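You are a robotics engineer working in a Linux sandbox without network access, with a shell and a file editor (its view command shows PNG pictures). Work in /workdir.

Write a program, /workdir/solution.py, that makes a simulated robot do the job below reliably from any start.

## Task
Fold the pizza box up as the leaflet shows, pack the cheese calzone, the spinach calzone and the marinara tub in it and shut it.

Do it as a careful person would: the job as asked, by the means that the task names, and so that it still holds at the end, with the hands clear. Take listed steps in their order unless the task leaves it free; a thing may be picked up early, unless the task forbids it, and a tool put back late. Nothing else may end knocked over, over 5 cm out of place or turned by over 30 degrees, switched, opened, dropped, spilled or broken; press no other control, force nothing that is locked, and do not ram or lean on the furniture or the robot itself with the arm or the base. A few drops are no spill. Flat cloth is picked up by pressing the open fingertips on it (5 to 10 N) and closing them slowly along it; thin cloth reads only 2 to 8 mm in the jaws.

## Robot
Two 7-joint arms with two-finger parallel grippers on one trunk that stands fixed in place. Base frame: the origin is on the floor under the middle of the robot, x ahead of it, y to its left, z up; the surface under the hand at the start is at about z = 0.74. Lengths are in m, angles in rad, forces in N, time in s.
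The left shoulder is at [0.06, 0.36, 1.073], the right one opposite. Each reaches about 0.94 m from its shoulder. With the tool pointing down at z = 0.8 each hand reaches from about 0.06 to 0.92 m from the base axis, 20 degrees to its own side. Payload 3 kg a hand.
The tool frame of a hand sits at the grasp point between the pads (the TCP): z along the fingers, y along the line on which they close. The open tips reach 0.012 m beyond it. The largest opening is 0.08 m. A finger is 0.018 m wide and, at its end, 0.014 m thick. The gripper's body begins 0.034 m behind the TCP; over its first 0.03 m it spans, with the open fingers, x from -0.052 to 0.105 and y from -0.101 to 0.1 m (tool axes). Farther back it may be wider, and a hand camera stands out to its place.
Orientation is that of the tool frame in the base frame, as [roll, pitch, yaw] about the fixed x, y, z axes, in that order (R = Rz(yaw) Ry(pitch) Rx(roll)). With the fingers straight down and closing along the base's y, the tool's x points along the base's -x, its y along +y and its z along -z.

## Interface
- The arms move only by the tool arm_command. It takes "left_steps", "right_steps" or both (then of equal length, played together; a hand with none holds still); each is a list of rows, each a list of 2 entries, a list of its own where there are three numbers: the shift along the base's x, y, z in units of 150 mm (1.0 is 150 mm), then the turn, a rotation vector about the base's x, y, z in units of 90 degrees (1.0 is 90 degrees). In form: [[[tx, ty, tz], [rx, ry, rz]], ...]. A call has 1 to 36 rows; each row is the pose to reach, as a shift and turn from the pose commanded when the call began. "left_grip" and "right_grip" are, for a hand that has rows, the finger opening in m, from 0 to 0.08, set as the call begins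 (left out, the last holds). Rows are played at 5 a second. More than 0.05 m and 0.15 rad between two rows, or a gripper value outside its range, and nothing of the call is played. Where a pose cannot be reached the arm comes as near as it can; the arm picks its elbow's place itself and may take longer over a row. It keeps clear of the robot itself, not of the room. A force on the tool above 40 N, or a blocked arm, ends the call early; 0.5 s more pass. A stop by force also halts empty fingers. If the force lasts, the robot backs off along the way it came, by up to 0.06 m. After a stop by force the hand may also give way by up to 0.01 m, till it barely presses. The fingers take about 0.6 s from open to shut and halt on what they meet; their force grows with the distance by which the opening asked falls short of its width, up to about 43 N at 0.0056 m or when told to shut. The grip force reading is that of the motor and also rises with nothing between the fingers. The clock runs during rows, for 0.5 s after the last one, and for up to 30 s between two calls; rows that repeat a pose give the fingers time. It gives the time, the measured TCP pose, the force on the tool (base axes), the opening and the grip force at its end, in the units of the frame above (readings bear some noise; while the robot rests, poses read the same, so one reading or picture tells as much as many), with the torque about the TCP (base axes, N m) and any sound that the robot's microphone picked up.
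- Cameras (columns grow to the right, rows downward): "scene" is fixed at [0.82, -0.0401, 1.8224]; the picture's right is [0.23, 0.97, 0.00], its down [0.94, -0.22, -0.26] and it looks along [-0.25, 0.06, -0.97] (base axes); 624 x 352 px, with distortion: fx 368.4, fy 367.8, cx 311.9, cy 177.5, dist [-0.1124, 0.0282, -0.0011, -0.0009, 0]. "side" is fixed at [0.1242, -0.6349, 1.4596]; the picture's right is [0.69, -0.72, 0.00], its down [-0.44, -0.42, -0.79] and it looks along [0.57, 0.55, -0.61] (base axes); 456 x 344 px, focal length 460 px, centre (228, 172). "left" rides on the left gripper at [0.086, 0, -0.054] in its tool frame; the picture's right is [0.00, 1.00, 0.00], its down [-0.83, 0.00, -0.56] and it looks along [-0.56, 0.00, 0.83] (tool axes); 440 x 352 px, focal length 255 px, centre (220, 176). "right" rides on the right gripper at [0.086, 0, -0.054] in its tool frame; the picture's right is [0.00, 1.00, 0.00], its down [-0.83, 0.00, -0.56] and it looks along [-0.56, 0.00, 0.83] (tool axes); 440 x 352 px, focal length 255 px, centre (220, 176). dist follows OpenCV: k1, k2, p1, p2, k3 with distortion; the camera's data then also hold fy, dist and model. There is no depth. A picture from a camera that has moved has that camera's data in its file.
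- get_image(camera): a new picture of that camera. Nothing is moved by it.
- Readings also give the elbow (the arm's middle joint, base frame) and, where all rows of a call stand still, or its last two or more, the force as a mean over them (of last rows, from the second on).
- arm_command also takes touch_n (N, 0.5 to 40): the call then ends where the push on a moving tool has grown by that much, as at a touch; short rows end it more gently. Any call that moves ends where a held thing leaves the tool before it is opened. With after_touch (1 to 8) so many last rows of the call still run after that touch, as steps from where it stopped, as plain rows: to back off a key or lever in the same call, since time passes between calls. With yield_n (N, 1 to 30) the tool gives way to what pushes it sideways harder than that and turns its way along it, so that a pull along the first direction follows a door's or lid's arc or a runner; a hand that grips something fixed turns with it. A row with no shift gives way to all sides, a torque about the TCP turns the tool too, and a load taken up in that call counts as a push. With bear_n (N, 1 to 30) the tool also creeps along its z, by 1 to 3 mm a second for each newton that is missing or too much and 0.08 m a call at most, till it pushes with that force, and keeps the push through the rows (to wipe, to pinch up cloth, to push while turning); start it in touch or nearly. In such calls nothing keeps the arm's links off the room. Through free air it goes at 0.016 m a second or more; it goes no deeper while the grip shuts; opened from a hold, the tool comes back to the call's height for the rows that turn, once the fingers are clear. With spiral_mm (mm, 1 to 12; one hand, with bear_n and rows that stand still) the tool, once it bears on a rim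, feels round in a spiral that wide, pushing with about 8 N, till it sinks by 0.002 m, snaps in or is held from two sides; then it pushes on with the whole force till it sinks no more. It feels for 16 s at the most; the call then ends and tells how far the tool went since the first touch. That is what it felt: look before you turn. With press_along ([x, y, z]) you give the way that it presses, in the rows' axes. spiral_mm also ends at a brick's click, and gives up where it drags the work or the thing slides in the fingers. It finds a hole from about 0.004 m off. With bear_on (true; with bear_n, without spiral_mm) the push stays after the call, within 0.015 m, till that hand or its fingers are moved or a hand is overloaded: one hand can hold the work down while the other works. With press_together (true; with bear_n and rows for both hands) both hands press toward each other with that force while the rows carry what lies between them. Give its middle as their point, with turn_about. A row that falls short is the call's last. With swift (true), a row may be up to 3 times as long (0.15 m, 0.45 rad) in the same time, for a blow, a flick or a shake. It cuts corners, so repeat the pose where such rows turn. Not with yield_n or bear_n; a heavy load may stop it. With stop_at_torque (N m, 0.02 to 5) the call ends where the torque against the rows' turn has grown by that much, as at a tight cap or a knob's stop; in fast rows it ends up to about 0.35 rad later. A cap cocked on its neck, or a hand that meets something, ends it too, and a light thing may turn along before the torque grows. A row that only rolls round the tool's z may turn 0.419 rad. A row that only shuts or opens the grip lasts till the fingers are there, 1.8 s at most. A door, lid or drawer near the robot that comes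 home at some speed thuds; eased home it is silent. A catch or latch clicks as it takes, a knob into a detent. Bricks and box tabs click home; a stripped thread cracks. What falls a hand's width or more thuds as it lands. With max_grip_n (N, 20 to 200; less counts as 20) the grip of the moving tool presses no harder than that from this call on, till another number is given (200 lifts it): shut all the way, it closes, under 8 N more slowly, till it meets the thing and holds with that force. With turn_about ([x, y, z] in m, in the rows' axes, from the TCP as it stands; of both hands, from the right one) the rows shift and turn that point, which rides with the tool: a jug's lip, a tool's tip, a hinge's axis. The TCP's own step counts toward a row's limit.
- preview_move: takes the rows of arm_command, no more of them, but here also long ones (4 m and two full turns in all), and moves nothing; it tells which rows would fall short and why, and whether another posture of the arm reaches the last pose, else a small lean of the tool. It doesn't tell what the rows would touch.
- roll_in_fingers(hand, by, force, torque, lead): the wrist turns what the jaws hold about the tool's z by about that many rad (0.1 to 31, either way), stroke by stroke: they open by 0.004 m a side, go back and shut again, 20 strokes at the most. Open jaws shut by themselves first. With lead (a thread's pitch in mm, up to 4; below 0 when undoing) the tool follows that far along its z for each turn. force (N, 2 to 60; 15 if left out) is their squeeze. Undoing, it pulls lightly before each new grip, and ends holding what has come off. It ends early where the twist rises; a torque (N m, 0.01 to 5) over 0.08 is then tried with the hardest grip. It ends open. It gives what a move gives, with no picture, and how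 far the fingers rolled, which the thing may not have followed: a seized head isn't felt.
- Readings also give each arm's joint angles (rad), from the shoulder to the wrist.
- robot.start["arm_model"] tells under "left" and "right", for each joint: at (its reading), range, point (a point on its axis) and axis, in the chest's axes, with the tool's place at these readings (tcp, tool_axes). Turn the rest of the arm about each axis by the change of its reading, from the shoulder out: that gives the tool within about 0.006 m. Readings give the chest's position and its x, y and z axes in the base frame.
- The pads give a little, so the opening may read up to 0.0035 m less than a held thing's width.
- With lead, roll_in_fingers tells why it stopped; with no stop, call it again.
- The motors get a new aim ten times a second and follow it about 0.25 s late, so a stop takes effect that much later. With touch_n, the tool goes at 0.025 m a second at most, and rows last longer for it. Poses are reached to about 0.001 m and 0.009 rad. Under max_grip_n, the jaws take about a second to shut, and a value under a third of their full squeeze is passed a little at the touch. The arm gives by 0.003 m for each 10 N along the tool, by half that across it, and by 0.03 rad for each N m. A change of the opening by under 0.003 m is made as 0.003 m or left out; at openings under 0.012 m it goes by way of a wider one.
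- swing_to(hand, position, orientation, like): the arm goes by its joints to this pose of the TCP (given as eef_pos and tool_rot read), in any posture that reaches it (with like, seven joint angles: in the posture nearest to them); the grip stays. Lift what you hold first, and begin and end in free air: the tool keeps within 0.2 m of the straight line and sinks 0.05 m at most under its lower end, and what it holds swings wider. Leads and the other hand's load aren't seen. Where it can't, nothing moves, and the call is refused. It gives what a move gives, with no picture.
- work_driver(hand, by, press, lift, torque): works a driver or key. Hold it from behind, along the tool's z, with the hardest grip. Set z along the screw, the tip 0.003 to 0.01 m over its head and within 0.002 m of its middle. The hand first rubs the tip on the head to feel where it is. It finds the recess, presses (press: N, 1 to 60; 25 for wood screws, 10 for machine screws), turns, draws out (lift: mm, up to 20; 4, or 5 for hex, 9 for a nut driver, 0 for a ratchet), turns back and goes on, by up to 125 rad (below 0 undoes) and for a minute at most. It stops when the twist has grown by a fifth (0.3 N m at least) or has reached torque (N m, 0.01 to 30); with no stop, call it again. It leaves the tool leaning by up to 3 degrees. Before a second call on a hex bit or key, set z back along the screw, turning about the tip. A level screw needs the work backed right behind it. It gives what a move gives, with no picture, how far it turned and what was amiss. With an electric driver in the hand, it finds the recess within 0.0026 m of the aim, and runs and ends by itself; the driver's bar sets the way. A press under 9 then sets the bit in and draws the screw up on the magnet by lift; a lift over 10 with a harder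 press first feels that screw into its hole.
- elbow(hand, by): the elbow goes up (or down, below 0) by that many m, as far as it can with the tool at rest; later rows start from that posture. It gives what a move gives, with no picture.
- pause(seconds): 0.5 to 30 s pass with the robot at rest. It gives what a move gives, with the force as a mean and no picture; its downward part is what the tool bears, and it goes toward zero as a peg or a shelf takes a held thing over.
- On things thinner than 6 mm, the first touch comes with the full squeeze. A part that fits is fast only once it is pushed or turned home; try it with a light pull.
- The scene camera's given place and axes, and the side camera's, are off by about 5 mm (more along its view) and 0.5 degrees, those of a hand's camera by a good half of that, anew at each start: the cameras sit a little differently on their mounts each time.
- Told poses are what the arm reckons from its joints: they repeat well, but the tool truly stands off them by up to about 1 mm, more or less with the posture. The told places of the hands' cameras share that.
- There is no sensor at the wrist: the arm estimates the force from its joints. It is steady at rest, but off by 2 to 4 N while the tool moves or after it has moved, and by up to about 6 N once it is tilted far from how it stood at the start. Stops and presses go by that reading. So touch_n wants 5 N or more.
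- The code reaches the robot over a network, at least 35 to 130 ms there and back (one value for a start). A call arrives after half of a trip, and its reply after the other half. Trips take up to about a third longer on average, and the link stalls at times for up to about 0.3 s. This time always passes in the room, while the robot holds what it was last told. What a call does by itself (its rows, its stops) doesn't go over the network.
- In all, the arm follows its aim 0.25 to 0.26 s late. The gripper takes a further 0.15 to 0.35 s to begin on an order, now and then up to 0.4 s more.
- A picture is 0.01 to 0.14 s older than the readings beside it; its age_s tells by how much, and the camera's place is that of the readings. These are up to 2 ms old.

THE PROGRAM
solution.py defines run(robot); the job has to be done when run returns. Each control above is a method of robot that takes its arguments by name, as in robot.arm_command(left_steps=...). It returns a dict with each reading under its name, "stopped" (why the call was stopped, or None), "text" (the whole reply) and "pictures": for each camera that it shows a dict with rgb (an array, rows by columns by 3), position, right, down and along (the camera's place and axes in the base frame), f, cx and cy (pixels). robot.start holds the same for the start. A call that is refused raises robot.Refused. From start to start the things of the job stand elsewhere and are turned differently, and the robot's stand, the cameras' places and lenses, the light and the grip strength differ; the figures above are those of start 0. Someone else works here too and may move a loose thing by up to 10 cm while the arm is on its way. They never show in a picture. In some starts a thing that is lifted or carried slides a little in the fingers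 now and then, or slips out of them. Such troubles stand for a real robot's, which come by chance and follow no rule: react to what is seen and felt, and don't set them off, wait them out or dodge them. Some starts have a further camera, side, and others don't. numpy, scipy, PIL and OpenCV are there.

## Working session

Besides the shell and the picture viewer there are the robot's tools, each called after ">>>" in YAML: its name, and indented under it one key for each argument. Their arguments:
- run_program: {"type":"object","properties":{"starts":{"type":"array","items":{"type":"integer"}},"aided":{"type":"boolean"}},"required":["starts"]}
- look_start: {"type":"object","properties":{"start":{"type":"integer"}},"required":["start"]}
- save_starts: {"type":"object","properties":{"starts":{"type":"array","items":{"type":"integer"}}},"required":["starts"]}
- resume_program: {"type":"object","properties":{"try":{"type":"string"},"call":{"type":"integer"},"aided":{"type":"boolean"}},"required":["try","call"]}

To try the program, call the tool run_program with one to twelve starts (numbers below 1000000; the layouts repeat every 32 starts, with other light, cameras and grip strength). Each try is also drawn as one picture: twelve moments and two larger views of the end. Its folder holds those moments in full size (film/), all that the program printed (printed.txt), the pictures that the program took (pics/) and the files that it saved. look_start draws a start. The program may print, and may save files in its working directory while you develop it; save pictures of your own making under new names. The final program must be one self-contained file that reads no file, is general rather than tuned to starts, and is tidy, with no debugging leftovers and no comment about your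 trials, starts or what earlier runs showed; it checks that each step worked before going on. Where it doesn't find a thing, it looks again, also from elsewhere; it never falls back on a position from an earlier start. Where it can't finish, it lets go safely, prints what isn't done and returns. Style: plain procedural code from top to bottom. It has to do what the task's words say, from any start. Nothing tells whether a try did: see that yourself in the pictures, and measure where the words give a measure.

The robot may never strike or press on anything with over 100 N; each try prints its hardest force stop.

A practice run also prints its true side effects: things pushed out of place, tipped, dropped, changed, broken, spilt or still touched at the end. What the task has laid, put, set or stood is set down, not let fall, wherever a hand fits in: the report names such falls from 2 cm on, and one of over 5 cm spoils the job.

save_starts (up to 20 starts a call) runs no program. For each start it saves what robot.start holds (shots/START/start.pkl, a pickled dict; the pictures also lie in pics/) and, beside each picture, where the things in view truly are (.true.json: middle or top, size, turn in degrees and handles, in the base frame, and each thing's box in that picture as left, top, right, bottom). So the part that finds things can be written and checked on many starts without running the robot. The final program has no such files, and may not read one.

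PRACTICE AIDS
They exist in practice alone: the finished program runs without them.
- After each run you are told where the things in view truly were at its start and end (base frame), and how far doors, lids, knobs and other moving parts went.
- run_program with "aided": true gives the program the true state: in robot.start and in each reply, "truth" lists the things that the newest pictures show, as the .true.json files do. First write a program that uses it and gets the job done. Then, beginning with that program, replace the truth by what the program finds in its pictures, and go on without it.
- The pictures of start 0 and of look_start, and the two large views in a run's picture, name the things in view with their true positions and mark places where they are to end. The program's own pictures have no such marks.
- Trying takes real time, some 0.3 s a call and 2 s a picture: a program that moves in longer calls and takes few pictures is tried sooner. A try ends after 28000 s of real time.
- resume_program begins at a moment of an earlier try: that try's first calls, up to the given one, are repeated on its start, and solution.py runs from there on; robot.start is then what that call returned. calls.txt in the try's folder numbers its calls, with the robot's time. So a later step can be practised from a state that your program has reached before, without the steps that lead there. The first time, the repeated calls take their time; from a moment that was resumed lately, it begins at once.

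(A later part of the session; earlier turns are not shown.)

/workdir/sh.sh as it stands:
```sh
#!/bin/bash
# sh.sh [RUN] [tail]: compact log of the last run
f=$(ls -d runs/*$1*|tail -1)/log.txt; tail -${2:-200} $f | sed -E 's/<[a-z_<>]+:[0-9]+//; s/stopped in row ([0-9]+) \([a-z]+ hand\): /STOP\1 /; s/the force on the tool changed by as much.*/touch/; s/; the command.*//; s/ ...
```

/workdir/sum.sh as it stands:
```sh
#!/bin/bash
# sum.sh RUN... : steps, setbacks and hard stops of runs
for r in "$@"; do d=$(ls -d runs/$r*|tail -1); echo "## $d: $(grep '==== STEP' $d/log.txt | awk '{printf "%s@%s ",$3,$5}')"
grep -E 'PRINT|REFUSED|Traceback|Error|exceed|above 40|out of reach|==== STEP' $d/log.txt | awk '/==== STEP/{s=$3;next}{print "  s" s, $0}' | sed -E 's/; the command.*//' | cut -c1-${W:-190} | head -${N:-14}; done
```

View /workdir/m.png

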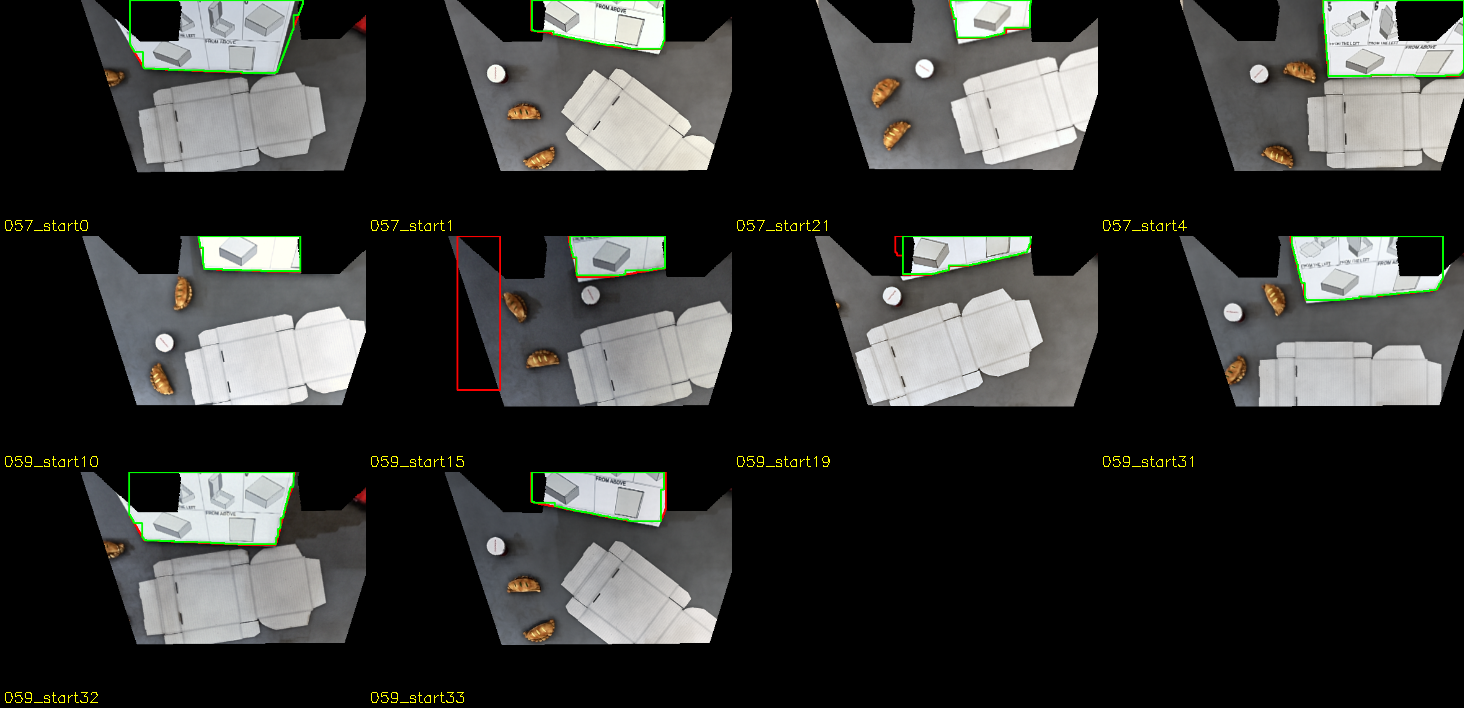

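>>> run_program:
  starts: [15,38,7,44,16,56]
  aided: true

```text
start 15: the program ran to its end; ended at 1542 s after 657 calls; force stops 0; side effects: none; picture: runs/060_start15/film.png
truly, at the start (base frame, m): pizza box middle [0.646, -0.251, 0.741], turned -167.0 degrees; cheese calzone middle [0.664, 0.05, 0.753], turned -82.0 degrees; pizza box inside top [0.646, -0.252, 0.743], turned -167.0 degrees; spinach calzone middle [0.832, 0.129, 0.753], turned -145.0 degrees; marinara tub middle [0.853, -0.107, 0.754], turned -153.0 degrees; pizza box right side middle [0.531, -0.278, 0.741], turned to 0.0 degrees (shut 90.0, open 0.0); pizza box right front ear middle [0.502, -0.159, 0.741], turned to -0.0 degrees (shut 90.0, open 0.0); pizza box right back ear middle [0.559, -0.397, 0.741], turned to 0.0 degrees (shut 90.0, open 0.0); pizza box front wall middle [0.617, -0.131, 0.741], turned to -0.0 degrees (shut 90.0, open 0.0); pizza box back wall middle [0.674, -0.371, 0.741], turned to -0.0 degrees (shut 90.0, open 0.0); pizza box wall top middle [0.61, -0.102, 0.741], turned to -0.0 degrees (shut 90.0, open 0.0); pizza box inner wall middle [0.603, -0.073, 0.741], turned to -0.0 degrees (shut 90.0, open 0.0); pizza box right lid wing middle [0.597, -0.514, 0.741], turned to 0.0 degrees (shut 90.0, open 0.0); pizza box left side middle [0.76, -0.223, 0.741], turned to 0.0 degrees (shut 90.0, open 0.0); pizza box left front ear middle [0.732, -0.104, 0.741], turned to -0.0 degrees (shut 90.0, open 0.0); pizza box lid middle [0.702, -0.485, 0.741], turned to 0.0 degrees (shut 90.0, open 0.0)
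truly, at the end (base frame, m): pizza box middle [0.61, 0.001, 0.741], turned 90.0 degrees; cheese calzone middle [0.585, 0.036, 0.756], turned 179.0 degrees; pizza box inside top [0.609, 0.001, 0.743], turned 90.0 degrees; spinach calzone middle [0.585, -0.035, 0.756], turned 0.0 degrees; marinara tub middle [0.662, 0.001, 0.757], turned -153.0 degrees
truly, parts that move: pizza box right side turns from 90 (shut) to 0 (open) degrees: 0 at the start, 0 to 104 on the way, 89.5 at the end; pizza box right front ear turns from 90 (shut) to 0 (open) degrees: -0 at the start, -0.4 to 107.9 on the way, 89.6 at the end; pizza box right back ear turns from 90 (shut) to 0 (open) degrees: 0 at the start, 0 to 123.7 on the way, 89.6 at the end; pizza box front wall turns from 90 (shut) to 0 (open) degrees: -0 at the start, -0 to 99.8 on the way, 89.5 at the end; pizza box back wall turns from 90 (shut) to 0 (open) degrees: -0 at the start, -1 to 90.5 on the way, 89.9 at the end; pizza box wall top turns from 90 (shut) to 0 (open) degrees: -0 at the start, -0 to 98.3 on the way, 89.9 at the end; pizza box inner wall turns from 90 (shut) to 0 (open) degrees: -0 at the start, -0 to 110.6 on the way, 89.3 at the end; pizza box right lid wing turns from 90 (shut) to 0 (open) degrees: 0 at the start, 0 to 114.4 on the way, 88 at the end
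Setback: the calzone has slipped out
The box is folded, packed and shut.

start 38: the program ran to its end; ended at 1615 s after 667 calls; force stops 0; side effects: none; picture: runs/060_start38/film.png
truly, at the start (base frame, m): pizza box middle [0.636, -0.235, 0.741], turned -173.0 degrees; cheese calzone middle [0.504, 0.034, 0.753], turned -98.0 degrees; pizza box inside top [0.636, -0.237, 0.743], turned -173.0 degrees; spinach calzone middle [0.68, 0.045, 0.753], turned 29.0 degrees; marinara tub middle [0.72, 0.232, 0.754], turned 127.0 degrees; pizza box right side middle [0.519, -0.25, 0.741], turned to 0.0 degrees (shut 90.0, open 0.0); pizza box right back ear middle [0.534, -0.371, 0.741], turned to 0.0 degrees (shut 90.0, open 0.0); pizza box right front ear middle [0.504, -0.128, 0.741], turned to -0.0 degrees (shut 90.0, open 0.0); pizza box back wall middle [0.651, -0.358, 0.741], turned to -0.0 degrees (shut 90.0, open 0.0); pizza box front wall middle [0.621, -0.113, 0.741], turned to -0.0 degrees (shut 90.0, open 0.0); pizza box wall top middle [0.617, -0.083, 0.741], turned to -0.0 degrees (shut 90.0, open 0.0); pizza box left side middle [0.753, -0.221, 0.741], turned to 0.0 degrees (shut 90.0, open 0.0); pizza box inner wall middle [0.614, -0.054, 0.741], turned to -0.0 degrees (shut 90.0, open 0.0); pizza box right lid wing middle [0.559, -0.491, 0.741], turned to 0.0 degrees (shut 90.0, open 0.0); pizza box left back ear middle [0.768, -0.342, 0.741], turned to 0.0 degrees (shut 90.0, open 0.0); pizza box left front ear middle [0.738, -0.099, 0.741], turned to -0.0 degrees (shut 90.0, open 0.0)
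truly, at the end (base frame, m): pizza box middle [0.611, -0.002, 0.741], turned 91.0 degrees; cheese calzone middle [0.587, -0.04, 0.756], turned 2.0 degrees; pizza box inside top [0.61, -0.002, 0.743], turned 91.0 degrees; spinach calzone middle [0.586, 0.033, 0.756], turned -180.0 degrees; marinara tub middle [0.663, -0.002, 0.757], turned 128.0 degrees
truly, parts that move: pizza box right side turns from 90 (shut) to 0 (open) degrees: 0 at the start, 0 to 103.6 on the way, 89.5 at the end; pizza box right back ear turns from 90 (shut) to 0 (open) degrees: 0 at the start, 0 to 125.6 on the way, 89.6 at the end; pizza box right front ear turns from 90 (shut) to 0 (open) degrees: -0 at the start, -0.2 to 108.5 on the way, 89.6 at the end; pizza box back wall turns from 90 (shut) to 0 (open) degrees: -0 at the start, -0.6 to 90.5 on the way, 89.7 at the end; pizza box front wall turns from 90 (shut) to 0 (open) degrees: -0 at the start, -0 to 100.8 on the way, 89.5 at the end; pizza box wall top turns from 90 (shut) to 0 (open) degrees: -0 at the start, -0 to 98.3 on the way, 90.4 at the end; pizza box left side turns from 90 (shut) to 0 (open) degrees: 0 at the start, 0 to 102.8 on the way, 89.5 at the end; pizza box inner wall turns from 90 (shut) to 0 (open) degrees: -0 at the start, -0 to 110.3 on the way, 88.9 at the end
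Setback: the calzone has slipped out
Setback: the front wall has not stayed folded
The box is folded, packed and shut.

start 7: the program ran to its end; ended at 1571 s after 676 calls; force stops 2, the hardest at 40 N; side effects: none; picture: runs/060_start7/film.png
truly, at the start (base frame, m): pizza box middle [0.619, -0.188, 0.741], turned -159.0 degrees; cheese calzone middle [0.552, 0.143, 0.753], turned -21.0 degrees; pizza box inside top [0.62, -0.189, 0.743], turned -159.0 degrees; spinach calzone middle [0.533, 0.038, 0.753], turned 169.0 degrees; marinara tub middle [0.733, 0.069, 0.754], turned 145.0 degrees; pizza box inner wall middle [0.554, -0.017, 0.742], turned to -0.0 degrees (shut 90.0, open 0.0); pizza box wall top middle [0.565, -0.045, 0.742], turned to -0.0 degrees (shut 90.0, open 0.0); pizza box right side middle [0.509, -0.23, 0.741], turned to 0.0 degrees (shut 90.0, open 0.0); pizza box right back ear middle [0.552, -0.344, 0.741], turned to 0.0 degrees (shut 90.0, open 0.0); pizza box front wall middle [0.575, -0.073, 0.742], turned to 0.0 degrees (shut 90.0, open 0.0); pizza box right front ear middle [0.465, -0.115, 0.742], turned to 0.0 degrees (shut 90.0, open 0.0); pizza box left front ear middle [0.686, -0.031, 0.741], turned to -0.0 degrees (shut 90.0, open 0.0); pizza box back wall middle [0.663, -0.303, 0.741], turned to -0.0 degrees (shut 90.0, open 0.0); pizza box right lid wing middle [0.605, -0.455, 0.741], turned to 0.0 degrees (shut 90.0, open 0.0); pizza box lid middle [0.705, -0.413, 0.741], turned to 0.0 degrees (shut 90.0, open 0.0); pizza box left side middle [0.73, -0.146, 0.741], turned to 0.0 degrees (shut 90.0, open 0.0)
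truly, at the end (base frame, m): pizza box middle [0.609, -0.001, 0.741], turned 90.0 degrees; cheese calzone middle [0.582, 0.033, 0.756], turned 179.0 degrees; pizza box inside top [0.607, -0.001, 0.743], turned 90.0 degrees; spinach calzone middle [0.582, -0.038, 0.756], turned 0.0 degrees; marinara tub middle [0.662, -0.003, 0.757], turned 145.0 degrees
truly, parts that move: pizza box inner wall turns from 90 (shut) to 0 (open) degrees: -0 at the start, -0 to 111.2 on the way, 89.2 at the end; pizza box wall top turns from 90 (shut) to 0 (open) degrees: -0 at the start, -0 to 98.3 on the way, 90 at the end; pizza box right side turns from 90 (shut) to 0 (open) degrees: 0 at the start, 0 to 103.9 on the way, 89.5 at the end; pizza box right back ear turns from 90 (shut) to 0 (open) degrees: 0 at the start, -0.2 to 124.9 on the way, 89.7 at the end; pizza box front wall turns from 90 (shut) to 0 (open) degrees: 0 at the start, 0 to 99.8 on the way, 89.5 at the end; pizza box right front ear turns from 90 (shut) to 0 (open) degrees: 0 at the start, -0.1 to 107.7 on the way, 89.6 at the end; pizza box left front ear turns from 90 (shut) to 0 (open) degrees: -0 at the start, -0.4 to 107.9 on the way, 89.6 at the end; pizza box back wall turns from 90 (shut) to 0 (open) degrees: -0 at the start, -0.6 to 90.5 on the way, 90.1 at the end
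Setback: the calzone is not in the fingers
The box is folded, packed and shut.

start 44: the program ran to its end; ended at 1459 s after 610 calls; force stops 0; side effects: none; picture: runs/060_start44/film.png
truly, at the start (base frame, m): pizza box middle [0.656, -0.137, 0.741], turned -179.0 degrees; cheese calzone middle [0.677, 0.269, 0.753], turned 35.0 degrees; pizza box inside top [0.656, -0.139, 0.743], turned -179.0 degrees; spinach calzone middle [0.685, 0.161, 0.753], turned -158.0 degrees; marinara tub middle [0.873, 0.056, 0.754], turned -173.0 degrees; pizza box right side middle [0.538, -0.14, 0.741], turned to 0.0 degrees (shut 90.0, open 0.0); pizza box right back ear middle [0.541, -0.263, 0.741], turned to 0.0 degrees (shut 90.0, open 0.0); pizza box back wall middle [0.659, -0.261, 0.741], turned to -0.0 degrees (shut 90.0, open 0.0); pizza box right front ear middle [0.535, -0.018, 0.741], turned to -0.0 degrees (shut 90.0, open 0.0); pizza box front wall middle [0.653, -0.014, 0.741], turned to -0.0 degrees (shut 90.0, open 0.0); pizza box wall top middle [0.652, 0.016, 0.741], turned to -0.0 degrees (shut 90.0, open 0.0); pizza box left side middle [0.774, -0.135, 0.741], turned to 0.0 degrees (shut 90.0, open 0.0); pizza box inner wall middle [0.652, 0.045, 0.741], turned to -0.0 degrees (shut 90.0, open 0.0); pizza box left back ear middle [0.777, -0.257, 0.741], turned to 0.0 degrees (shut 90.0, open 0.0); pizza box right lid wing middle [0.554, -0.385, 0.741], turned to 0.0 degrees (shut 90.0, open 0.0); pizza box left front ear middle [0.771, -0.012, 0.741], turned to -0.0 degrees (shut 90.0, open 0.0)
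truly, at the end (base frame, m): pizza box middle [0.612, 0.003, 0.741], turned 88.0 degrees; cheese calzone middle [0.589, 0.039, 0.756], turned 177.0 degrees; pizza box inside top [0.61, 0.003, 0.743], turned 88.0 degrees; spinach calzone middle [0.587, -0.032, 0.756], turned -2.0 degrees; marinara tub middle [0.665, 0.0, 0.757], turned -172.0 degrees
truly, parts that move: pizza box right side turns from 90 (shut) to 0 (open) degrees: 0 at the start, 0 to 103.4 on the way, 89.5 at the end; pizza box right back ear turns from 90 (shut) to 0 (open) degrees: 0 at the start, 0 to 132 on the way, 90.1 at the end; pizza box back wall turns from 90 (shut) to 0 (open) degrees: -0 at the start, -1.5 to 90.4 on the way, 89.8 at the end; pizza box right front ear turns from 90 (shut) to 0 (open) degrees: -0 at the start, -1.1 to 107.3 on the way, 89.6 at the end; pizza box front wall turns from 90 (shut) to 0 (open) degrees: -0 at the start, -0 to 97.2 on the way, 89.5 at the end; pizza box wall top turns from 90 (shut) to 0 (open) degrees: -0 at the start, -0 to 98.2 on the way, 90.1 at the end; pizza box left side turns from 90 (shut) to 0 (open) degrees: 0 at the start, 0 to 102.5 on the way, 89.5 at the end; pizza box inner wall turns from 90 (shut) to 0 (open) degrees: -0 at the start, -0 to 110.6 on the way, 89.1 at the end
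Setback: the tub has slipped out
The box is folded, packed and shut.

start 16: the program ran to its end; ended at 1494 s after 595 calls; force stops 0; side effects: none; picture: runs/060_start16/film.png
truly, at the start (base frame, m): pizza box middle [0.59, -0.077, 0.741], turned -167.0 degrees; cheese calzone middle [0.807, 0.03, 0.753], turned 109.0 degrees; pizza box inside top [0.59, -0.079, 0.743], turned -167.0 degrees; spinach calzone middle [0.85, 0.141, 0.753], turned -8.0 degrees; marinara tub middle [0.641, 0.211, 0.754], turned 65.0 degrees; pizza box right back ear middle [0.503, -0.223, 0.741], turned to 0.0 degrees (shut 90.0, open 0.0); pizza box right lid wing middle [0.541, -0.34, 0.741], turned to 0.0 degrees (shut 90.0, open 0.0); pizza box back wall middle [0.618, -0.197, 0.741], turned to -0.0 degrees (shut 90.0, open 0.0); pizza box lid middle [0.646, -0.312, 0.741], turned to 0.0 degrees (shut 90.0, open 0.0); pizza box right side middle [0.475, -0.104, 0.741], turned to 0.0 degrees (shut 90.0, open 0.0); pizza box inner wall middle [0.547, 0.101, 0.741], turned to -0.0 degrees (shut 90.0, open 0.0); pizza box wall top middle [0.554, 0.072, 0.741], turned to -0.0 degrees (shut 90.0, open 0.0); pizza box lid flap middle [0.672, -0.422, 0.741], turned to 0.0 degrees (shut 90.0, open 0.0); pizza box front wall middle [0.561, 0.043, 0.741], turned to -0.0 degrees (shut 90.0, open 0.0); pizza box left back ear middle [0.733, -0.169, 0.741], turned to 0.0 degrees (shut 90.0, open 0.0); pizza box left lid wing middle [0.751, -0.29, 0.741], turned to 0.0 degrees (shut 90.0, open 0.0)
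truly, at the end (base frame, m): pizza box middle [0.61, 0.003, 0.741], turned 89.0 degrees; cheese calzone middle [0.586, 0.038, 0.756], turned 178.0 degrees; pizza box inside top [0.609, 0.003, 0.743], turned 89.0 degrees; spinach calzone middle [0.587, -0.033, 0.756], turned -1.0 degrees; marinara tub middle [0.665, 0.001, 0.757], turned 64.0 degrees
truly, parts that move: pizza box right back ear turns from 90 (shut) to 0 (open) degrees: 0 at the start, 0 to 130.6 on the way, 89.6 at the end; pizza box right lid wing turns from 90 (shut) to 0 (open) degrees: 0 at the start, 0 to 114.6 on the way, 88 at the end; pizza box back wall turns from 90 (shut) to 0 (open) degrees: -0 at the start, -0.7 to 90.4 on the way, 89.6 at the end; pizza box lid turns from 90 (shut) to 0 (open) degrees: 0 at the start, -1.5 to 92.4 on the way, 92.4 at the end; pizza box right side turns from 90 (shut) to 0 (open) degrees: 0 at the start, 0 to 103.5 on the way, 89.5 at the end; pizza box inner wall turns from 90 (shut) to 0 (open) degrees: -0 at the start, -0 to 109.8 on the way, 88.8 at the end; pizza box wall top turns from 90 (shut) to 0 (open) degrees: -0 at the start, -0 to 98.2 on the way, 90.5 at the end; pizza box lid flap turns from 90 (shut) to 0 (open) degrees: 0 at the start, -2.3 to 116 on the way, 87.7 at the end
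Setback: the fingers met something at the calzone
The box is folded, packed and shut.

start 56: the program ran to its end; ended at 1509 s after 678 calls; force stops 1, the hardest at 40 N; side effects: none; picture: runs/060_start56/film.png
truly, at the start (base frame, m): pizza box middle [0.658, -0.294, 0.741], turned -172.0 degrees; cheese calzone middle [0.652, 0.1, 0.753], turned -6.0 degrees; pizza box inside top [0.658, -0.296, 0.743], turned -172.0 degrees; spinach calzone middle [0.74, 0.006, 0.753], turned -174.0 degrees; marinara tub middle [0.874, 0.048, 0.754], turned 100.0 degrees; pizza box right side middle [0.541, -0.311, 0.741], turned to 0.0 degrees (shut 90.0, open 0.0); pizza box right front ear middle [0.524, -0.189, 0.741], turned to -0.0 degrees (shut 90.0, open 0.0); pizza box right back ear middle [0.558, -0.432, 0.741], turned to 0.0 degrees (shut 90.0, open 0.0); pizza box front wall middle [0.641, -0.172, 0.741], turned to -0.0 degrees (shut 90.0, open 0.0); pizza box back wall middle [0.675, -0.416, 0.741], turned to -0.0 degrees (shut 90.0, open 0.0); pizza box wall top middle [0.637, -0.143, 0.741], turned to -0.0 degrees (shut 90.0, open 0.0); pizza box left side middle [0.775, -0.278, 0.741], turned to 0.0 degrees (shut 90.0, open 0.0); pizza box inner wall middle [0.633, -0.114, 0.741], turned to -0.0 degrees (shut 90.0, open 0.0); pizza box left front ear middle [0.758, -0.157, 0.741], turned to -0.0 degrees (shut 90.0, open 0.0); pizza box left back ear middle [0.792, -0.399, 0.741], turned to 0.0 degrees (shut 90.0, open 0.0); pizza box right lid wing middle [0.585, -0.552, 0.741], turned to 0.0 degrees (shut 90.0, open 0.0)
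truly, at the end (base frame, m): pizza box middle [0.6, -0.001, 0.741], turned 90.0 degrees; cheese calzone middle [0.651, 0.286, 0.753], turned -7.0 degrees; pizza box inside top [0.599, -0.001, 0.743], turned 90.0 degrees; spinach calzone middle [0.584, 0.142, 0.753], turned 156.0 degrees; marinara tub middle [0.814, 0.285, 0.754], turned 101.0 degrees
truly, parts that move: pizza box right side turns from 90 (shut) to 0 (open) degrees: 0 at the start, 0 to 102.7 on the way, 89.2 at the end; pizza box right front ear turns from 90 (shut) to 0 (open) degrees: -0 at the start, -0.6 to 107.5 on the way, 89.6 at the end; pizza box right back ear turns from 90 (shut) to 0 (open) degrees: 0 at the start, 0 to 122.8 on the way, 83.7 at the end; pizza box front wall turns from 90 (shut) to 0 (open) degrees: -0 at the start, -0 to 99.9 on the way, 89.5 at the end; pizza box back wall turns from 90 (shut) to 0 (open) degrees: -0 at the start, -0.6 to 36.7 on the way, 29.8 at the end; pizza box wall top turns from 90 (shut) to 0 (open) degrees: -0 at the start, -0 to 98.3 on the way, 90.4 at the end; pizza box left side turns from 90 (shut) to 0 (open) degrees: 0 at the start, 0 to 102.3 on the way, 89.2 at the end; pizza box inner wall turns from 90 (shut) to 0 (open) degrees: -0 at the start, -0 to 110.2 on the way, 88.9 at the end
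Setback: the calzone has slipped out
Setback: the calzone is no longer where it was
Setback: the calzone has slipped out
Setback: the calzone does not stay in its place
Setback: the calzone does not stay in its place
Setback: the calzone does not stay in its place
Not done: pack the first calzone
```

```bash
cd /workdir; cp main.py good_060.py; ./sum.sh $(ls runs|grep ^060); grep -n "STEP 11" runs/060_start56/log.txt; ./sh.sh 060_start56 2000 | sed -n '/STEP 10/,$p' | head -120
```

```text
## runs/060_start15: 0@1 1@33 2@101 3@183 4@233 5@273 6@312 7@336 8@376 9@435 10@480 11@490 12@549 13@578 14@606 15@626 
  s11 PRINT Setback: the calzone has slipped out
  s15 PRINT The box is folded, packed and shut.
## runs/060_start16: 0@1 1@33 2@79 3@133 4@184 5@224 6@263 7@287 8@329 9@388 10@433 11@443 12@488 13@516 14@544 15@564 
  s11 PRINT Setback: the fingers met something at the calzone
  s15 PRINT The box is folded, packed and shut.
## runs/060_start38: 0@1 1@33 2@109 3@177 4@228 5@268 6@307 7@379 8@419 9@478 10@523 11@530 12@559 13@587 14@616 15@636 
  s1 PRINT Setback: the calzone has slipped out
  s6 PRINT Setback: the front wall has not stayed folded
  s7 [403] press_tabs:1103<roll_front_wall:1344  L(2.7 91.2 37.2) F(1.7 0.6 -1.5) op16.3/0.0 R(-9.8 -110.1 18.2) F(1.2 -4.2 12.9) op0.0/33.2 left hand out of reach, approached as far as the 
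  s15 PRINT The box is folded, packed and shut.
## runs/060_start44: 0@1 1@33 2@66 3@120 4@171 5@211 6@250 7@274 8@314 9@373 10@418 11@428 12@493 13@531 14@559 15@579 
  s1 PRINT Setback: the tub has slipped out
  s15 PRINT The box is folded, packed and shut.
## runs/060_start56: 0@1 1@33 2@102 3@198 4@248 5@288 6@327 7@351 8@393 9@452 10@497 11@507 
  s11 PRINT Setback: the calzone has slipped out
  s11 PRINT Setback: the calzone is no longer where it was
  s11 PRINT Setback: the calzone has slipped out
  s11 PRINT Setback: the calzone does not stay in its place
  s11 PRINT Setback: the calzone does not stay in its place
  s11 PRINT Setback: the calzone does not stay in its place
  s11 PRINT Not done: pack the first calzone
## runs/060_start7: 0@1 1@33 2@99 3@181 4@232 5@272 6@311 7@335 8@375 9@434 10@479 11@489 12@521 13@596 14@625 15@645 
  s7 [359] press_tabs:1103<roll_front_wall:1344  L(1.8 93.1 34.7) F(-0.8 0.5 -0.4) op16.3/0.1 R(-9.4 -110.2 17.8) F(-1.4 -4.3 10.5) op0.0/33.3 left hand out of reach, approached as far as th
  s12 PRINT Setback: the calzone is not in the fingers
  s15 PRINT The box is folded, packed and shut.
409:==== STEP 11 call 507 t=1227.4 cpu=62: pack the first calzone 
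==== STEP 10 call 497 t=1212.9 cpu=60: find the food again 
[498] travel:271 SW L(2.7 -103.3 397.7) F(0.9 -1.2 2.2) op79.8/0.2
[501] travel:271 SW L(-119.5 -122.6 375.7) F(-0.2 -0.6 1.7) op79.8/0
FIT [46, 47] share 0.88 at (600.4 -1.4 -90) err (2.2 -1.4 0) {back wall: (30, 29.8)} TRUE {}
FOOD [46, 47] False c(531.7 223)-25e(-0.3 -1) c(650 281.3)173e(-1 -4.7)
[504] travel:271 SW L(-220.9 40.2 395.5) F(0.4 -1.1 1.4) op79.8/0.1
FOOD [46, 47, 48] True c(533.4 224)-24e(1.4 -0) c(651.5 283.9)173e(0.5 -2.1) t(812.1 284)0e(-1.9 -1)
==== STEP 11 call 507 t=1227.4 cpu=62: pack the first calzone 
[508] travel:271 SW L(-225.3 -66.7 220.5) F(0.8 -1 2) op79.8/0
[509] hover_over:925 L(-225.6 -66.9 91.1) F(-0.1 -0.9 2.2) op79.8/0
[512] carry:949 L(-226.7 -69.1 45.9) F(0.6 -0.6 2.3) op79.8/0.1
[513] carry:950 L(-226.3 -69.6 16.1) F(1 -1.3 0.7) op79.8/0
[514] carry:952 L(-226.4 -69.6 16) F(1.1 -1.2 0.7) op79.8/0.1
[515] squeeze:900 L(-226.4 -69.6 16) F(1 -1.4 0.9) op55.7/0
[516] squeeze:902 L(-226.4 -69.6 16) F(1.1 -1.4 0.7) op49.6/0
[517] squeeze:903 L(-226.5 -69.6 15.9) F(1.2 -1.4 0.6) op44.7/0
[519] bring:937 L(-226.4 -69.9 23.6) F(1.7 -0.3 1.7) op44.7/0.5
PRINT Setback: the calzone has slipped out
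[520] withdraw:1510 L(-226.4 -69.9 23.6) F(1.7 -0.3 1.6) op64.7/0.1
[521] withdraw:1510 R(598.7 -180.9 309.8) F(-2.8 1.2 -2.5) op59.7/0.1
[522] withdraw:1513 L(-226.7 -69.3 103) F(1.1 -1.6 1.4) op64.7/0.1
[523] travel:267 L(-226.9 -69.3 179.2) F(-0 -0.3 1.1) op64.7/0
[524] travel:271 SW L(-501.5 -180 310.4) F(0.9 -1 1.4) op64.7/0.1
[525] travel:271 SW L(2.6 -103.9 398.3) F(0.8 0.1 1.2) op64.7/0
[526] view:343 L(2 -103.5 398.3) F(1.5 -0.1 1.3) op79.8/0.2
[529] travel:271 SW L(-120.3 -122.2 376.1) F(0.4 -1 1) op79.8/0.1
FIT [50, 51] share 0.89 at (600.7 -1.4 -89.9) err (2.5 -1.4 0.1) {back wall: (30, 29.8)} TRUE {}
FOOD [50, 51] True c(532.2 223.4)-23e(1.2 -1.6) c(649.4 281.6)174e(-1.6 -4.4) t(812.9 282)0e(-1.1 -3)
[532] travel:271 SW L(-225.5 -68.5 220.4) F(0.2 -1.5 2) op79.8/0
[533] hover_over:925 L(-224.7 -68.1 91.7) F(0.4 -0.8 1.2) op79.8/0
PRINT Setback: the calzone is no longer where it was
[536] withdraw:1510 L(-225 -67.7 91.3) F(0.3 -1.3 1.2) op79.8/0
[537] withdraw:1510 R(598.5 -181.4 309.8) F(-1.7 0.6 -1.4) op79.8/0
[538] withdraw:1513 L(-224.4 -67.7 170.8) F(0.6 -0.6 2.2) op79.8/0
[539] travel:267 L(-224.7 -67.9 179.5) F(0.4 -1.2 2.2) op79.8/0
[540] travel:271 SW L(-502.1 -180 309.8) F(0.8 -0.7 2.4) op79.8/0
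[541] travel:271 SW L(3.3 -103.8 397.7) F(0.6 -0.2 1.8) op79.8/0
[544] travel:271 SW L(-120.2 -122.4 375.9) F(1.1 -1 2.4) op79.8/0.1
FIT [53, 54] share 0.87 at (601.1 -1.3 -90) err (2.9 -1.3 0) {back wall: (29, 29.8)} TRUE {}
FOOD [53, 54] True c(584.4 141.9)-24e(0.4 -1.1) c(649.7 281.5)174e(-1.3 -4.5) t(810 282)0e(-4 -3)
[547] travel:271 SW L(-143.5 -16.8 219.6) F(0.1 -1.1 1.6) op79.8/0.1
[548] hover_over:925 L(-143.6 -15.8 95.3) F(0.4 -0.8 1.1) op79.8/0.1
[551] travel:267 L(-143.9 -16.8 180.3) F(0.7 -0.4 1) op79.8/0
[552] travel:271 SW L(-144.7 -18.2 220.6) F(0.5 -0.9 1.8) op79.8/0
[553] hover_over:925 L(-145.4 -16.8 94.2) F(0 0.5 1.9) op79.8/0
[556] carry:949 L(-145 -17.4 50) F(0.2 -1.1 2.1) op57.7/0
[557] carry:950 L(-144.8 -17.2 20.4) F(0.4 -1.5 1.8) op57.7/0
[558] carry:952 L(-144.9 -17.3 20.2) F(0.4 -1.4 1.6) op57.7/0
[559] squeeze:900 L(-144.9 -17.3 20.2) F(0.5 -1.5 1.7) op54.8/0.1
[560] squeeze:902 L(-144.9 -17.3 20.2) F(0.4 -1.5 1.7) op49.6/0.1
[561] squeeze:903 L(-144.9 -17.4 20.2) F(0.5 -1.6 2) op44.7/0.6
[563] bring:937 L(-144.9 -16.9 28.7) F(0.8 -0.9 2.3) op44.7/0.1
PRINT Setback: the calzone has slipped out
[564] withdraw:1510 L(-144.9 -16.9 28.7) F(1 -1.1 2.2) op64.7/0
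[565] withdraw:1510 R(598.7 -181.6 309.8) F(-2.7 -0.6 -1.4) op79.8/0.1
[566] withdraw:1513 L(-158.9 -26.6 106.7) F(1.1 -1 1.3) op64.7/0.1
[567] travel:267 L(-158.1 -26.7 179.3) F(-0.2 -1 1.6) op64.7/0.1
[568] travel:271 SW L(-501.6 -181.1 309.7) F(0.6 -1.4 1.2) op64.7/0
[569] travel:271 SW L(3.4 -104.1 398.2) F(1.1 -0.7 2.9) op64.7/0
[570] view:343 L(3.2 -104.1 398.3) F(0.9 -0.9 2.9) op79.8/0
[573] travel:271 SW L(-119.3 -122.7 375.8) F(0.4 -0.3 1.3) op79.8/0
FIT [57, 58] share 0.88 at (600.9 -1.4 -89.9) err (2.7 -0.4 0.1) {back wall: (29, 29.8)} TRUE {}
FOOD [57, 58] False c(583.6 141.4)-24e(-0.4 -0.6) c(649.9 281.3)174e(-1.1 -4.7)
[576] travel:271 SW L(-221.3 39.3 395.7) F(1.1 -0 1.8) op79.8/0
FOOD [57, 58, 59] True c(584.4 142.8)-25e(0.4 0.8) c(651.5 283.9)173e(0.5 -2.1) t(812.1 284)0e(-1.9 -1)
[579] travel:271 SW L(-143.3 -16.5 220.1) F(1.1 -1.6 1.7) op79.8/0
[580] hover_over:925 L(-144.8 -16.4 92.3) F(0.3 -0.7 2.2) op79.8/0
[583] travel:267 L(-145.2 -16.8 179.9) F(-0.4 -0.5 1.7) op79.8/0.1
[584] travel:271 SW L(-142.9 -15.3 220.2) F(0.8 -1 0.7) op79.8/0
[585] hover_over:925 L(-142 -14.3 95.7) F(0.8 -0.3 2.3) op79.8/0.1
[588] travel:267 L(-142.9 -15 179.7) F(0.1 -0.8 0.6) op79.8/0
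[589] travel:271 SW L(-143.9 -17.6 220.5) F(0.6 -0.7 0.8) op79.8/0.1
[590] hover_over:925 L(-145.7 -17 95.6) F(0.8 -2.5 1.6) op79.8/0.1
[593] travel:267 L(-145.8 -17.7 179.1) F(0.1 -0.7 0.7) op79.8/0.1
[594] travel:271 SW L(-144 -18.7 220.4) F(-0.3 -0.8 1.1) op79.8/0
[595] hover_over:925 L(-144.6 -17.8 92.1) F(0.2 -0.8 2.5) op79.8/0.2
[598] travel:267 L(-144.6 -18.1 180.5) F(-1 -0.7 0.7) op79.8/0
[599] travel:271 SW L(-142.7 -14.7 220.3) F(0.6 -1.1 1.7) op79.8/0.1
[600] hover_over:925 L(-143.5 -14.9 95.2) F(0.4 -1 2) op79.8/0.1
PRINT Setback: the calzone does not stay in its place
[603] withdraw:1510 L(-143.4 -14.9 95.2) F(0.6 -0.7 2) op79.8/0.1
[604] withdraw:1510 R(598.3 -181.8 309.9) F(-2.4 0.5 -2.1) op79.8/0
[605] withdraw:1513 L(-148.9 -8.8 174.3) F(0.9 -0.2 1) op79.8/0.2
[606] travel:271 SW L(-501.5 -180.4 309.2) F(0.7 -0.3 2.7) op79.8/0
[607] travel:271 SW L(2 -103.4 397.6) F(0.9 -0.5 2.5) op79.8/0.1
[610] travel:271 SW L(-120.3 -122.6 376.4) F(0.9 -0.5 1.6) op79.8/0.1
FIT [65, 66] share 0.89 at (600.7 -1.5 -89.9) err (2.5 -0.5 0.1) {back wall: (29, 29.8)} TRUE {}
FOOD [65, 66] True c(583.8 141.2)-25e(-0.2 -0.8) c(650.1 281.4)173e(-0.9 -4.6) t(808 282)0e(-6 -3)
[613] travel:271 SW L(-143 -16.7 219.9) F(0.5 -1.4 1.7) op79.8/0.1
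[614] hover_over:925 L(-143 -16.4 92.5) F(0.9 -0.9 1.7) op79.8/0.1
[617] travel:267 L(-143.4 -17.2 180.5) F(0.3 -0.3 2) op79.8/0
[618] travel:271 SW L(-143.1 -15.1 219.6) F(1 -2.1 2.5) op79.8/0
[619] hover_over:925 L(-143.9 -15.1 96.4) F(0.4 -0.8 2.3) op79.8/0
[622] travel:267 L(-143.9 -15.6 180.5) F(0.3 -0.9 0.4) op79.8/0
[623] travel:271 SW L(-145.6 -17.2 220.5) F(1.1 -0.3 1.6) op79.8/0.1
[624] hover_over:925 L(-143.9 -17.7 96.2) F(-0.7 -1.7 2) op79.8/0
[627] travel:267 L(-144.2 -18.1 179.8) F(0.2 -1 0.8) op79.8/0.1
[628] travel:271 SW L(-144.5 -18.4 220.5) F(-0.1 -0.5 1.6) op79.8/0.1
[629] hover_over:925 L(-144.8 -17.2 91.9) F(0.4 -0.7 1.2) op79.8/0.1
[632] travel:267 L(-143.8 -17.9 179.9) F(-0.5 -1.5 1.6) op79.8/0
[633] travel:271 SW L(-142.8 -14.4 220) F(0.7 -1.1 1.5) op79.8/0.1
[634] hover_over:925 L(-143 -15 95.1) F(1.1 -0.8 2.3) op79.8/0.1
PRINT Setback: the calzone does not stay in its place
[637] withdraw:1510 L(-143 -15.1 95.3) F(1 -1 2.3) op79.8/0.1
[638] withdraw:1510 R(598.5 -181.5 309.9) F(-1.6 -0.6 -1.7) op79.8/0
[639] withdraw:1513 L(-148.3 -8.4 175.6) F(0.5 -1.5 0.9) op79.8/0
[640] travel:271 SW L(-501.9 -180.6 310.3) F(-0 -0.2 1.6) op79.8/0
[641] travel:271 SW L(3 -104 397.8) F(0.4 -1.1 1.7) op79.8/0
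[644] travel:271 SW L(-120.1 -122.7 376.2) F(0.6 -0.8 2.2) op79.8/0
FIT [72, 73] share 0.86 at (600.7 -1.6 -90) err (2.5 -0.6 0) {back wall: (29, 29.8)} TRUE {}
FOOD [72, 73] False c(583.6 141.4)-24e(-0.4 -0.6) c(649.3 281.5)174e(-1.7 -4.5)
[647] travel:271 SW L(-221.6 39.4 396.5) F(0.7 -0.7 1.6) op79.8/0.1
FOOD [72, 73, 74] True c(584.2 143.3)-26e(0.2 1.3) c(651.2 284.2)173e(0.2 -1.8) t(812.3 284.3)0e(-1.7 -0.7)
[650] travel:271 SW L(-144.3 -16.4 220.4) F(1.3 -0.7 2) op79.8/0
[651] hover_over:925 L(-145.9 -16.2 95.5) F(0.7 -0.9 1.7) op79.8/0.1
[654] travel:267 L(-145.4 -16.4 179.8) F(1.2 -0.8 0.4) op79.8/0
[655] travel:271 SW L(-144.7 -17.8 220.4) F(-0.1 -0.9 1.5) op79.8/0.1
[656] hover_over:925 L(-144.5 -17.4 92.1) F(-0.1 -1.6 2.2) op79.8/0.1
[659] travel:267 L(-144 -18.5 179.8) F(-0.2 -0.5 1) op79.8/0.1
[660] travel:271 SW L(-143 -15.3 220.5) F(0.7 -1 1.5) op79.8/0.1
```

```bash
cd /workdir && for r in 15 38 44 7 16; do echo "## $r"; ./sh.sh 060_start$r 2000 | grep -B12 -A3 -E "slipped|not in the fingers|met something" | cut -c1-150; done
```

```text
## 15
FOOD [44, 45, 46] True t(560 283.4)0e(0 -0.6) c(664.8 281.5)98e(-1.2 -0.5) c(813.6 285.4)36e(-2.4 -0.6)
==== STEP 11 call 490 t=1201.2 cpu=61: pack the first calzone 
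[491] travel:271 SW L(-280.9 65.1 220) F(-0.8 -2.1 0.5) op79.8/0
[492] hover_over:925 L(-281.5 65.6 91.4) F(-2.4 -3.4 -0.4) op79.8/0.1
[495] carry:949 L(-284.1 65.6 46.3) F(-1.1 -2.3 -0.7) op79.8/0
[496] carry:950 L(-284.1 66 17) F(-1.3 -1.9 0.8) op79.8/0.1
[497] carry:952 L(-284.2 66 17) F(-1.3 -1.8 0.8) op79.8/0.1
[498] squeeze:900 L(-284.2 66.1 17) F(-1.3 -1.8 0.8) op55.9/0.1
[499] squeeze:902 L(-284.2 66 17) F(-1.3 -1.8 0.8) op49.8/0.1
[500] squeeze:903 L(-284.2 66 17) F(-1.3 -1.8 0.7) op45.2/9
[502] bring:937 L(-284.3 66 24.7) F(-1.6 -2 -1.3) op45.2/8.5
[503] bring:937 L(-284.2 65.6 82.9) F(-1.1 -0.7 -1.3) op42.9/0 STOP2 the held thing l the tool
PRINT Setback: the calzone has slipped out
[504] withdraw:1510 L(-284.2 65.8 82.8) F(-1.1 -0.6 -1.4) op63.1/0.1
[505] withdraw:1510 R(599 -183.8 310) F(-1.4 -2.2 1) op59.7/0
[506] withdraw:1513 L(-284.9 64.8 162.5) F(-1.5 -1.7 -2.4) op63.1/0
## 38
[55] travel:271 SW L(-97.3 286 220.6) F(1.5 1.4 -1) op51/0.1
[56] hover_over:925 L(-97.4 286.6 90.5) F(1.2 0.7 -0.7) op78.1/0.2
[59] carry:949 L(-98.6 282.9 45.3) F(1.1 0.5 -1.1) op78.1/0
[60] carry:950 L(-98.6 282.9 16.1) F(1.1 1.4 -0.3) op78.1/0
[61] carry:952 L(-98.6 283.1 15.9) F(1.3 1.3 -0.5) op78.1/0.1
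[62] squeeze:900 L(-98.6 283 15.9) F(1.2 1.4 -0.5) op55/0
[63] squeeze:902 L(-98.6 283 15.9) F(1.2 1.3 -0.5) op51/0
[64] squeeze:903 L(-98.7 283.1 15.9) F(1.1 1.6 -0.7) op45.4/6.4
[66] bring:937 L(-98.7 283.2 23.2) F(0.8 0.9 -1.9) op45.4/6.1
[67] bring:937 L(-98.8 282.6 53.5) F(1.6 0 -2) op45.4/6.8
[68] bring:937 L(-89.8 366.4 53.7) F(1.1 0.5 -1.8) op45.4/5.9
[69] bring:937 L(-80.7 450.4 53.8) F(1.4 -0.1 -0.8) op44/0
PRINT Setback: the calzone has slipped out
[70] withdraw:1510 L(-80.4 450.8 53.8) F(0.9 0.6 -0.5) op64/0.2
[71] withdraw:1510 R(-258.7 -334.3 309.8) F(-0.3 0.2 0.4) op80/0.1
[72] withdraw:1513 L(-80 450 133.8) F(1.3 0.5 -2) op64/0
## 44
[36] hover_over:925 L(219.3 189.3 100.4) F(-0.1 -0.1 1.6) op80/0
[39] carry:949 L(220.6 184.9 53.2) F(0.1 1.5 1) op80/0
[40] carry:950 L(220.2 185.2 23.6) F(0.1 0.9 1.1) op80/0
[41] carry:952 L(220.3 185.3 23.8) F(0 0.9 1.5) op80/0.1
[42] squeeze:900 L(220.3 185.3 23.8) F(0 1 1.5) op63/0.1
[43] squeeze:902 L(220.3 185.3 23.8) F(0.2 1 1.4) op57/0
[44] squeeze:903 L(220.4 185.3 23.9) F(0 0.9 1.3) op52.9/17.6
[46] bring:937 L(220.4 185.6 30.9) F(0.1 1.1 0) op52.9/18.1
[47] bring:937 L(220 185.5 61.1) F(0.3 0.8 0) op52.9/17.6
[48] bring:937 L(202.7 262.6 62) F(-0.3 0.3 0.5) op52.9/18.1
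[49] bring:937 L(185.3 339.7 61.8) F(-0.3 -0.3 -0.5) op52.9/17.7
[50] bring:937 L(168 418 62.3) F(1 0.7 0.4) op52.2/0.1 STOP3 the held thing l the tool
PRINT Setback: the tub has slipped out
[51] withdraw:1510 L(168 417.8 62.3) F(1.1 0.5 0.4) op72/0.1
[52] withdraw:1510 R(-247.7 -457.3 310.2) F(1.2 -1.1 0.6) op80/0
[53] withdraw:1513 L(127.1 418.4 131.2) F(-0.2 0.2 -0.1) op72/0
## 7
[536] squeeze:902 L(-318.4 215.5 16.2) F(0.4 -0.1 -0.6) op47.5/0.1
[537] squeeze:903 L(-318.4 215.5 16.2) F(0.2 -0.2 -0.5) op40.3/0.2
[539] squeeze:902 L(-318.4 215.5 16.2) F(0.3 -0.1 -0.5) op45.4/0.1
[540] squeeze:903 L(-318.4 215.5 16.2) F(0.4 -0.1 -0.7) op41.3/0.1
[542] squeeze:902 L(-318.4 215.5 16.2) F(0.4 -0 -0.5) op44.4/0.1
[543] squeeze:903 L(-318.4 215.5 16.2) F(0.5 -0 -0.6) op40.3/0.1
[545] squeeze:902 L(-318.2 215.6 16.2) F(-0.1 0 -1.2) op43.4/0
[546] squeeze:903 L(-318.2 215.5 16.2) F(-0.1 0.1 -1.2) op36.5/0
[548] squeeze:902 L(-318.2 215.6 16.2) F(-0.1 0.1 -1.5) op41.3/0
[549] squeeze:903 L(-318.2 215.6 16.2) F(-0.2 0.1 -1.3) op37.4/0.1
[551] squeeze:902 L(-318.2 215.6 16.2) F(-0.1 0 -1.3) op40.3/0
[552] squeeze:903 L(-318.2 215.6 16.2) F(-0.2 0.1 -1.2) op36.5/0.1
PRINT Setback: the calzone is not in the fingers
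[554] withdraw:1510 L(-318.2 215.6 16.2) F(-0.2 0.1 -1.3) op56.4/0
[555] withdraw:1510 R(598.1 -179.3 309.9) F(-1.4 -1.2 -2.9) op59.5/0
[556] withdraw:1513 L(-317.5 215 95.5) F(-0.3 -0.7 -1.1) op56.4/0
## 16
==== STEP 10 call 433 t=1150.7 cpu=50: find the food again 
[434] travel:271 SW L(2.4 -104.3 398.5) F(-1 1 -1.2) op79.8/0
[437] travel:271 SW L(-120.2 -122.8 376.4) F(-0.4 1.8 -1.7) op79.8/0.1
FIT [39, 40] share 0.87 at (600.7 0.4 -90.1) err (2.5 0.4 -0.1) {back wall: (30, 30.4)} TRUE {}
FOOD [39, 40] False t(639.7 211.6)0e(-1.3 0.6) c(812.3 281.4)175e(-4.7 -2.6)
[440] travel:271 SW L(-220.2 38.9 395.4) F(0.3 0.3 0.6) op79.8/0
FOOD [39, 40, 41] True t(641.7 212.2)0e(0.7 1.2) c(681.1 330)-70e(1.1 -0) c(814.7 284.3)172e(-2.3 0.3)
==== STEP 11 call 443 t=1166 cpu=52: pack the first calzone 
[444] travel:271 SW L(-329.8 79.2 219.3) F(-0.6 0.4 0.8) op79.8/0.1
[445] hover_over:925 L(-329.8 80.6 91.7) F(-0.5 0.4 0.4) op79.8/0
[448] carry:949 L(-332.1 79.8 47) F(-1.9 0.6 0.7) op79.8/0
[449] carry:950 L(-332.3 79.8 38.2) F(1.7 0.4 1.3) op79.8/0.4 STOP1 touch
PRINT Setback: the fingers met something at the calzone
[450] withdraw:1510 L(-332.2 79.9 38.2) F(1.9 0.8 0) op79.8/0
[451] withdraw:1510 R(600.8 -179.7 310.5) F(0.5 -0.2 1.7) op59.6/0.1
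[452] withdraw:1513 L(-332.1 79.8 117.7) F(0.3 1.1 0.2) op79.8/0
```

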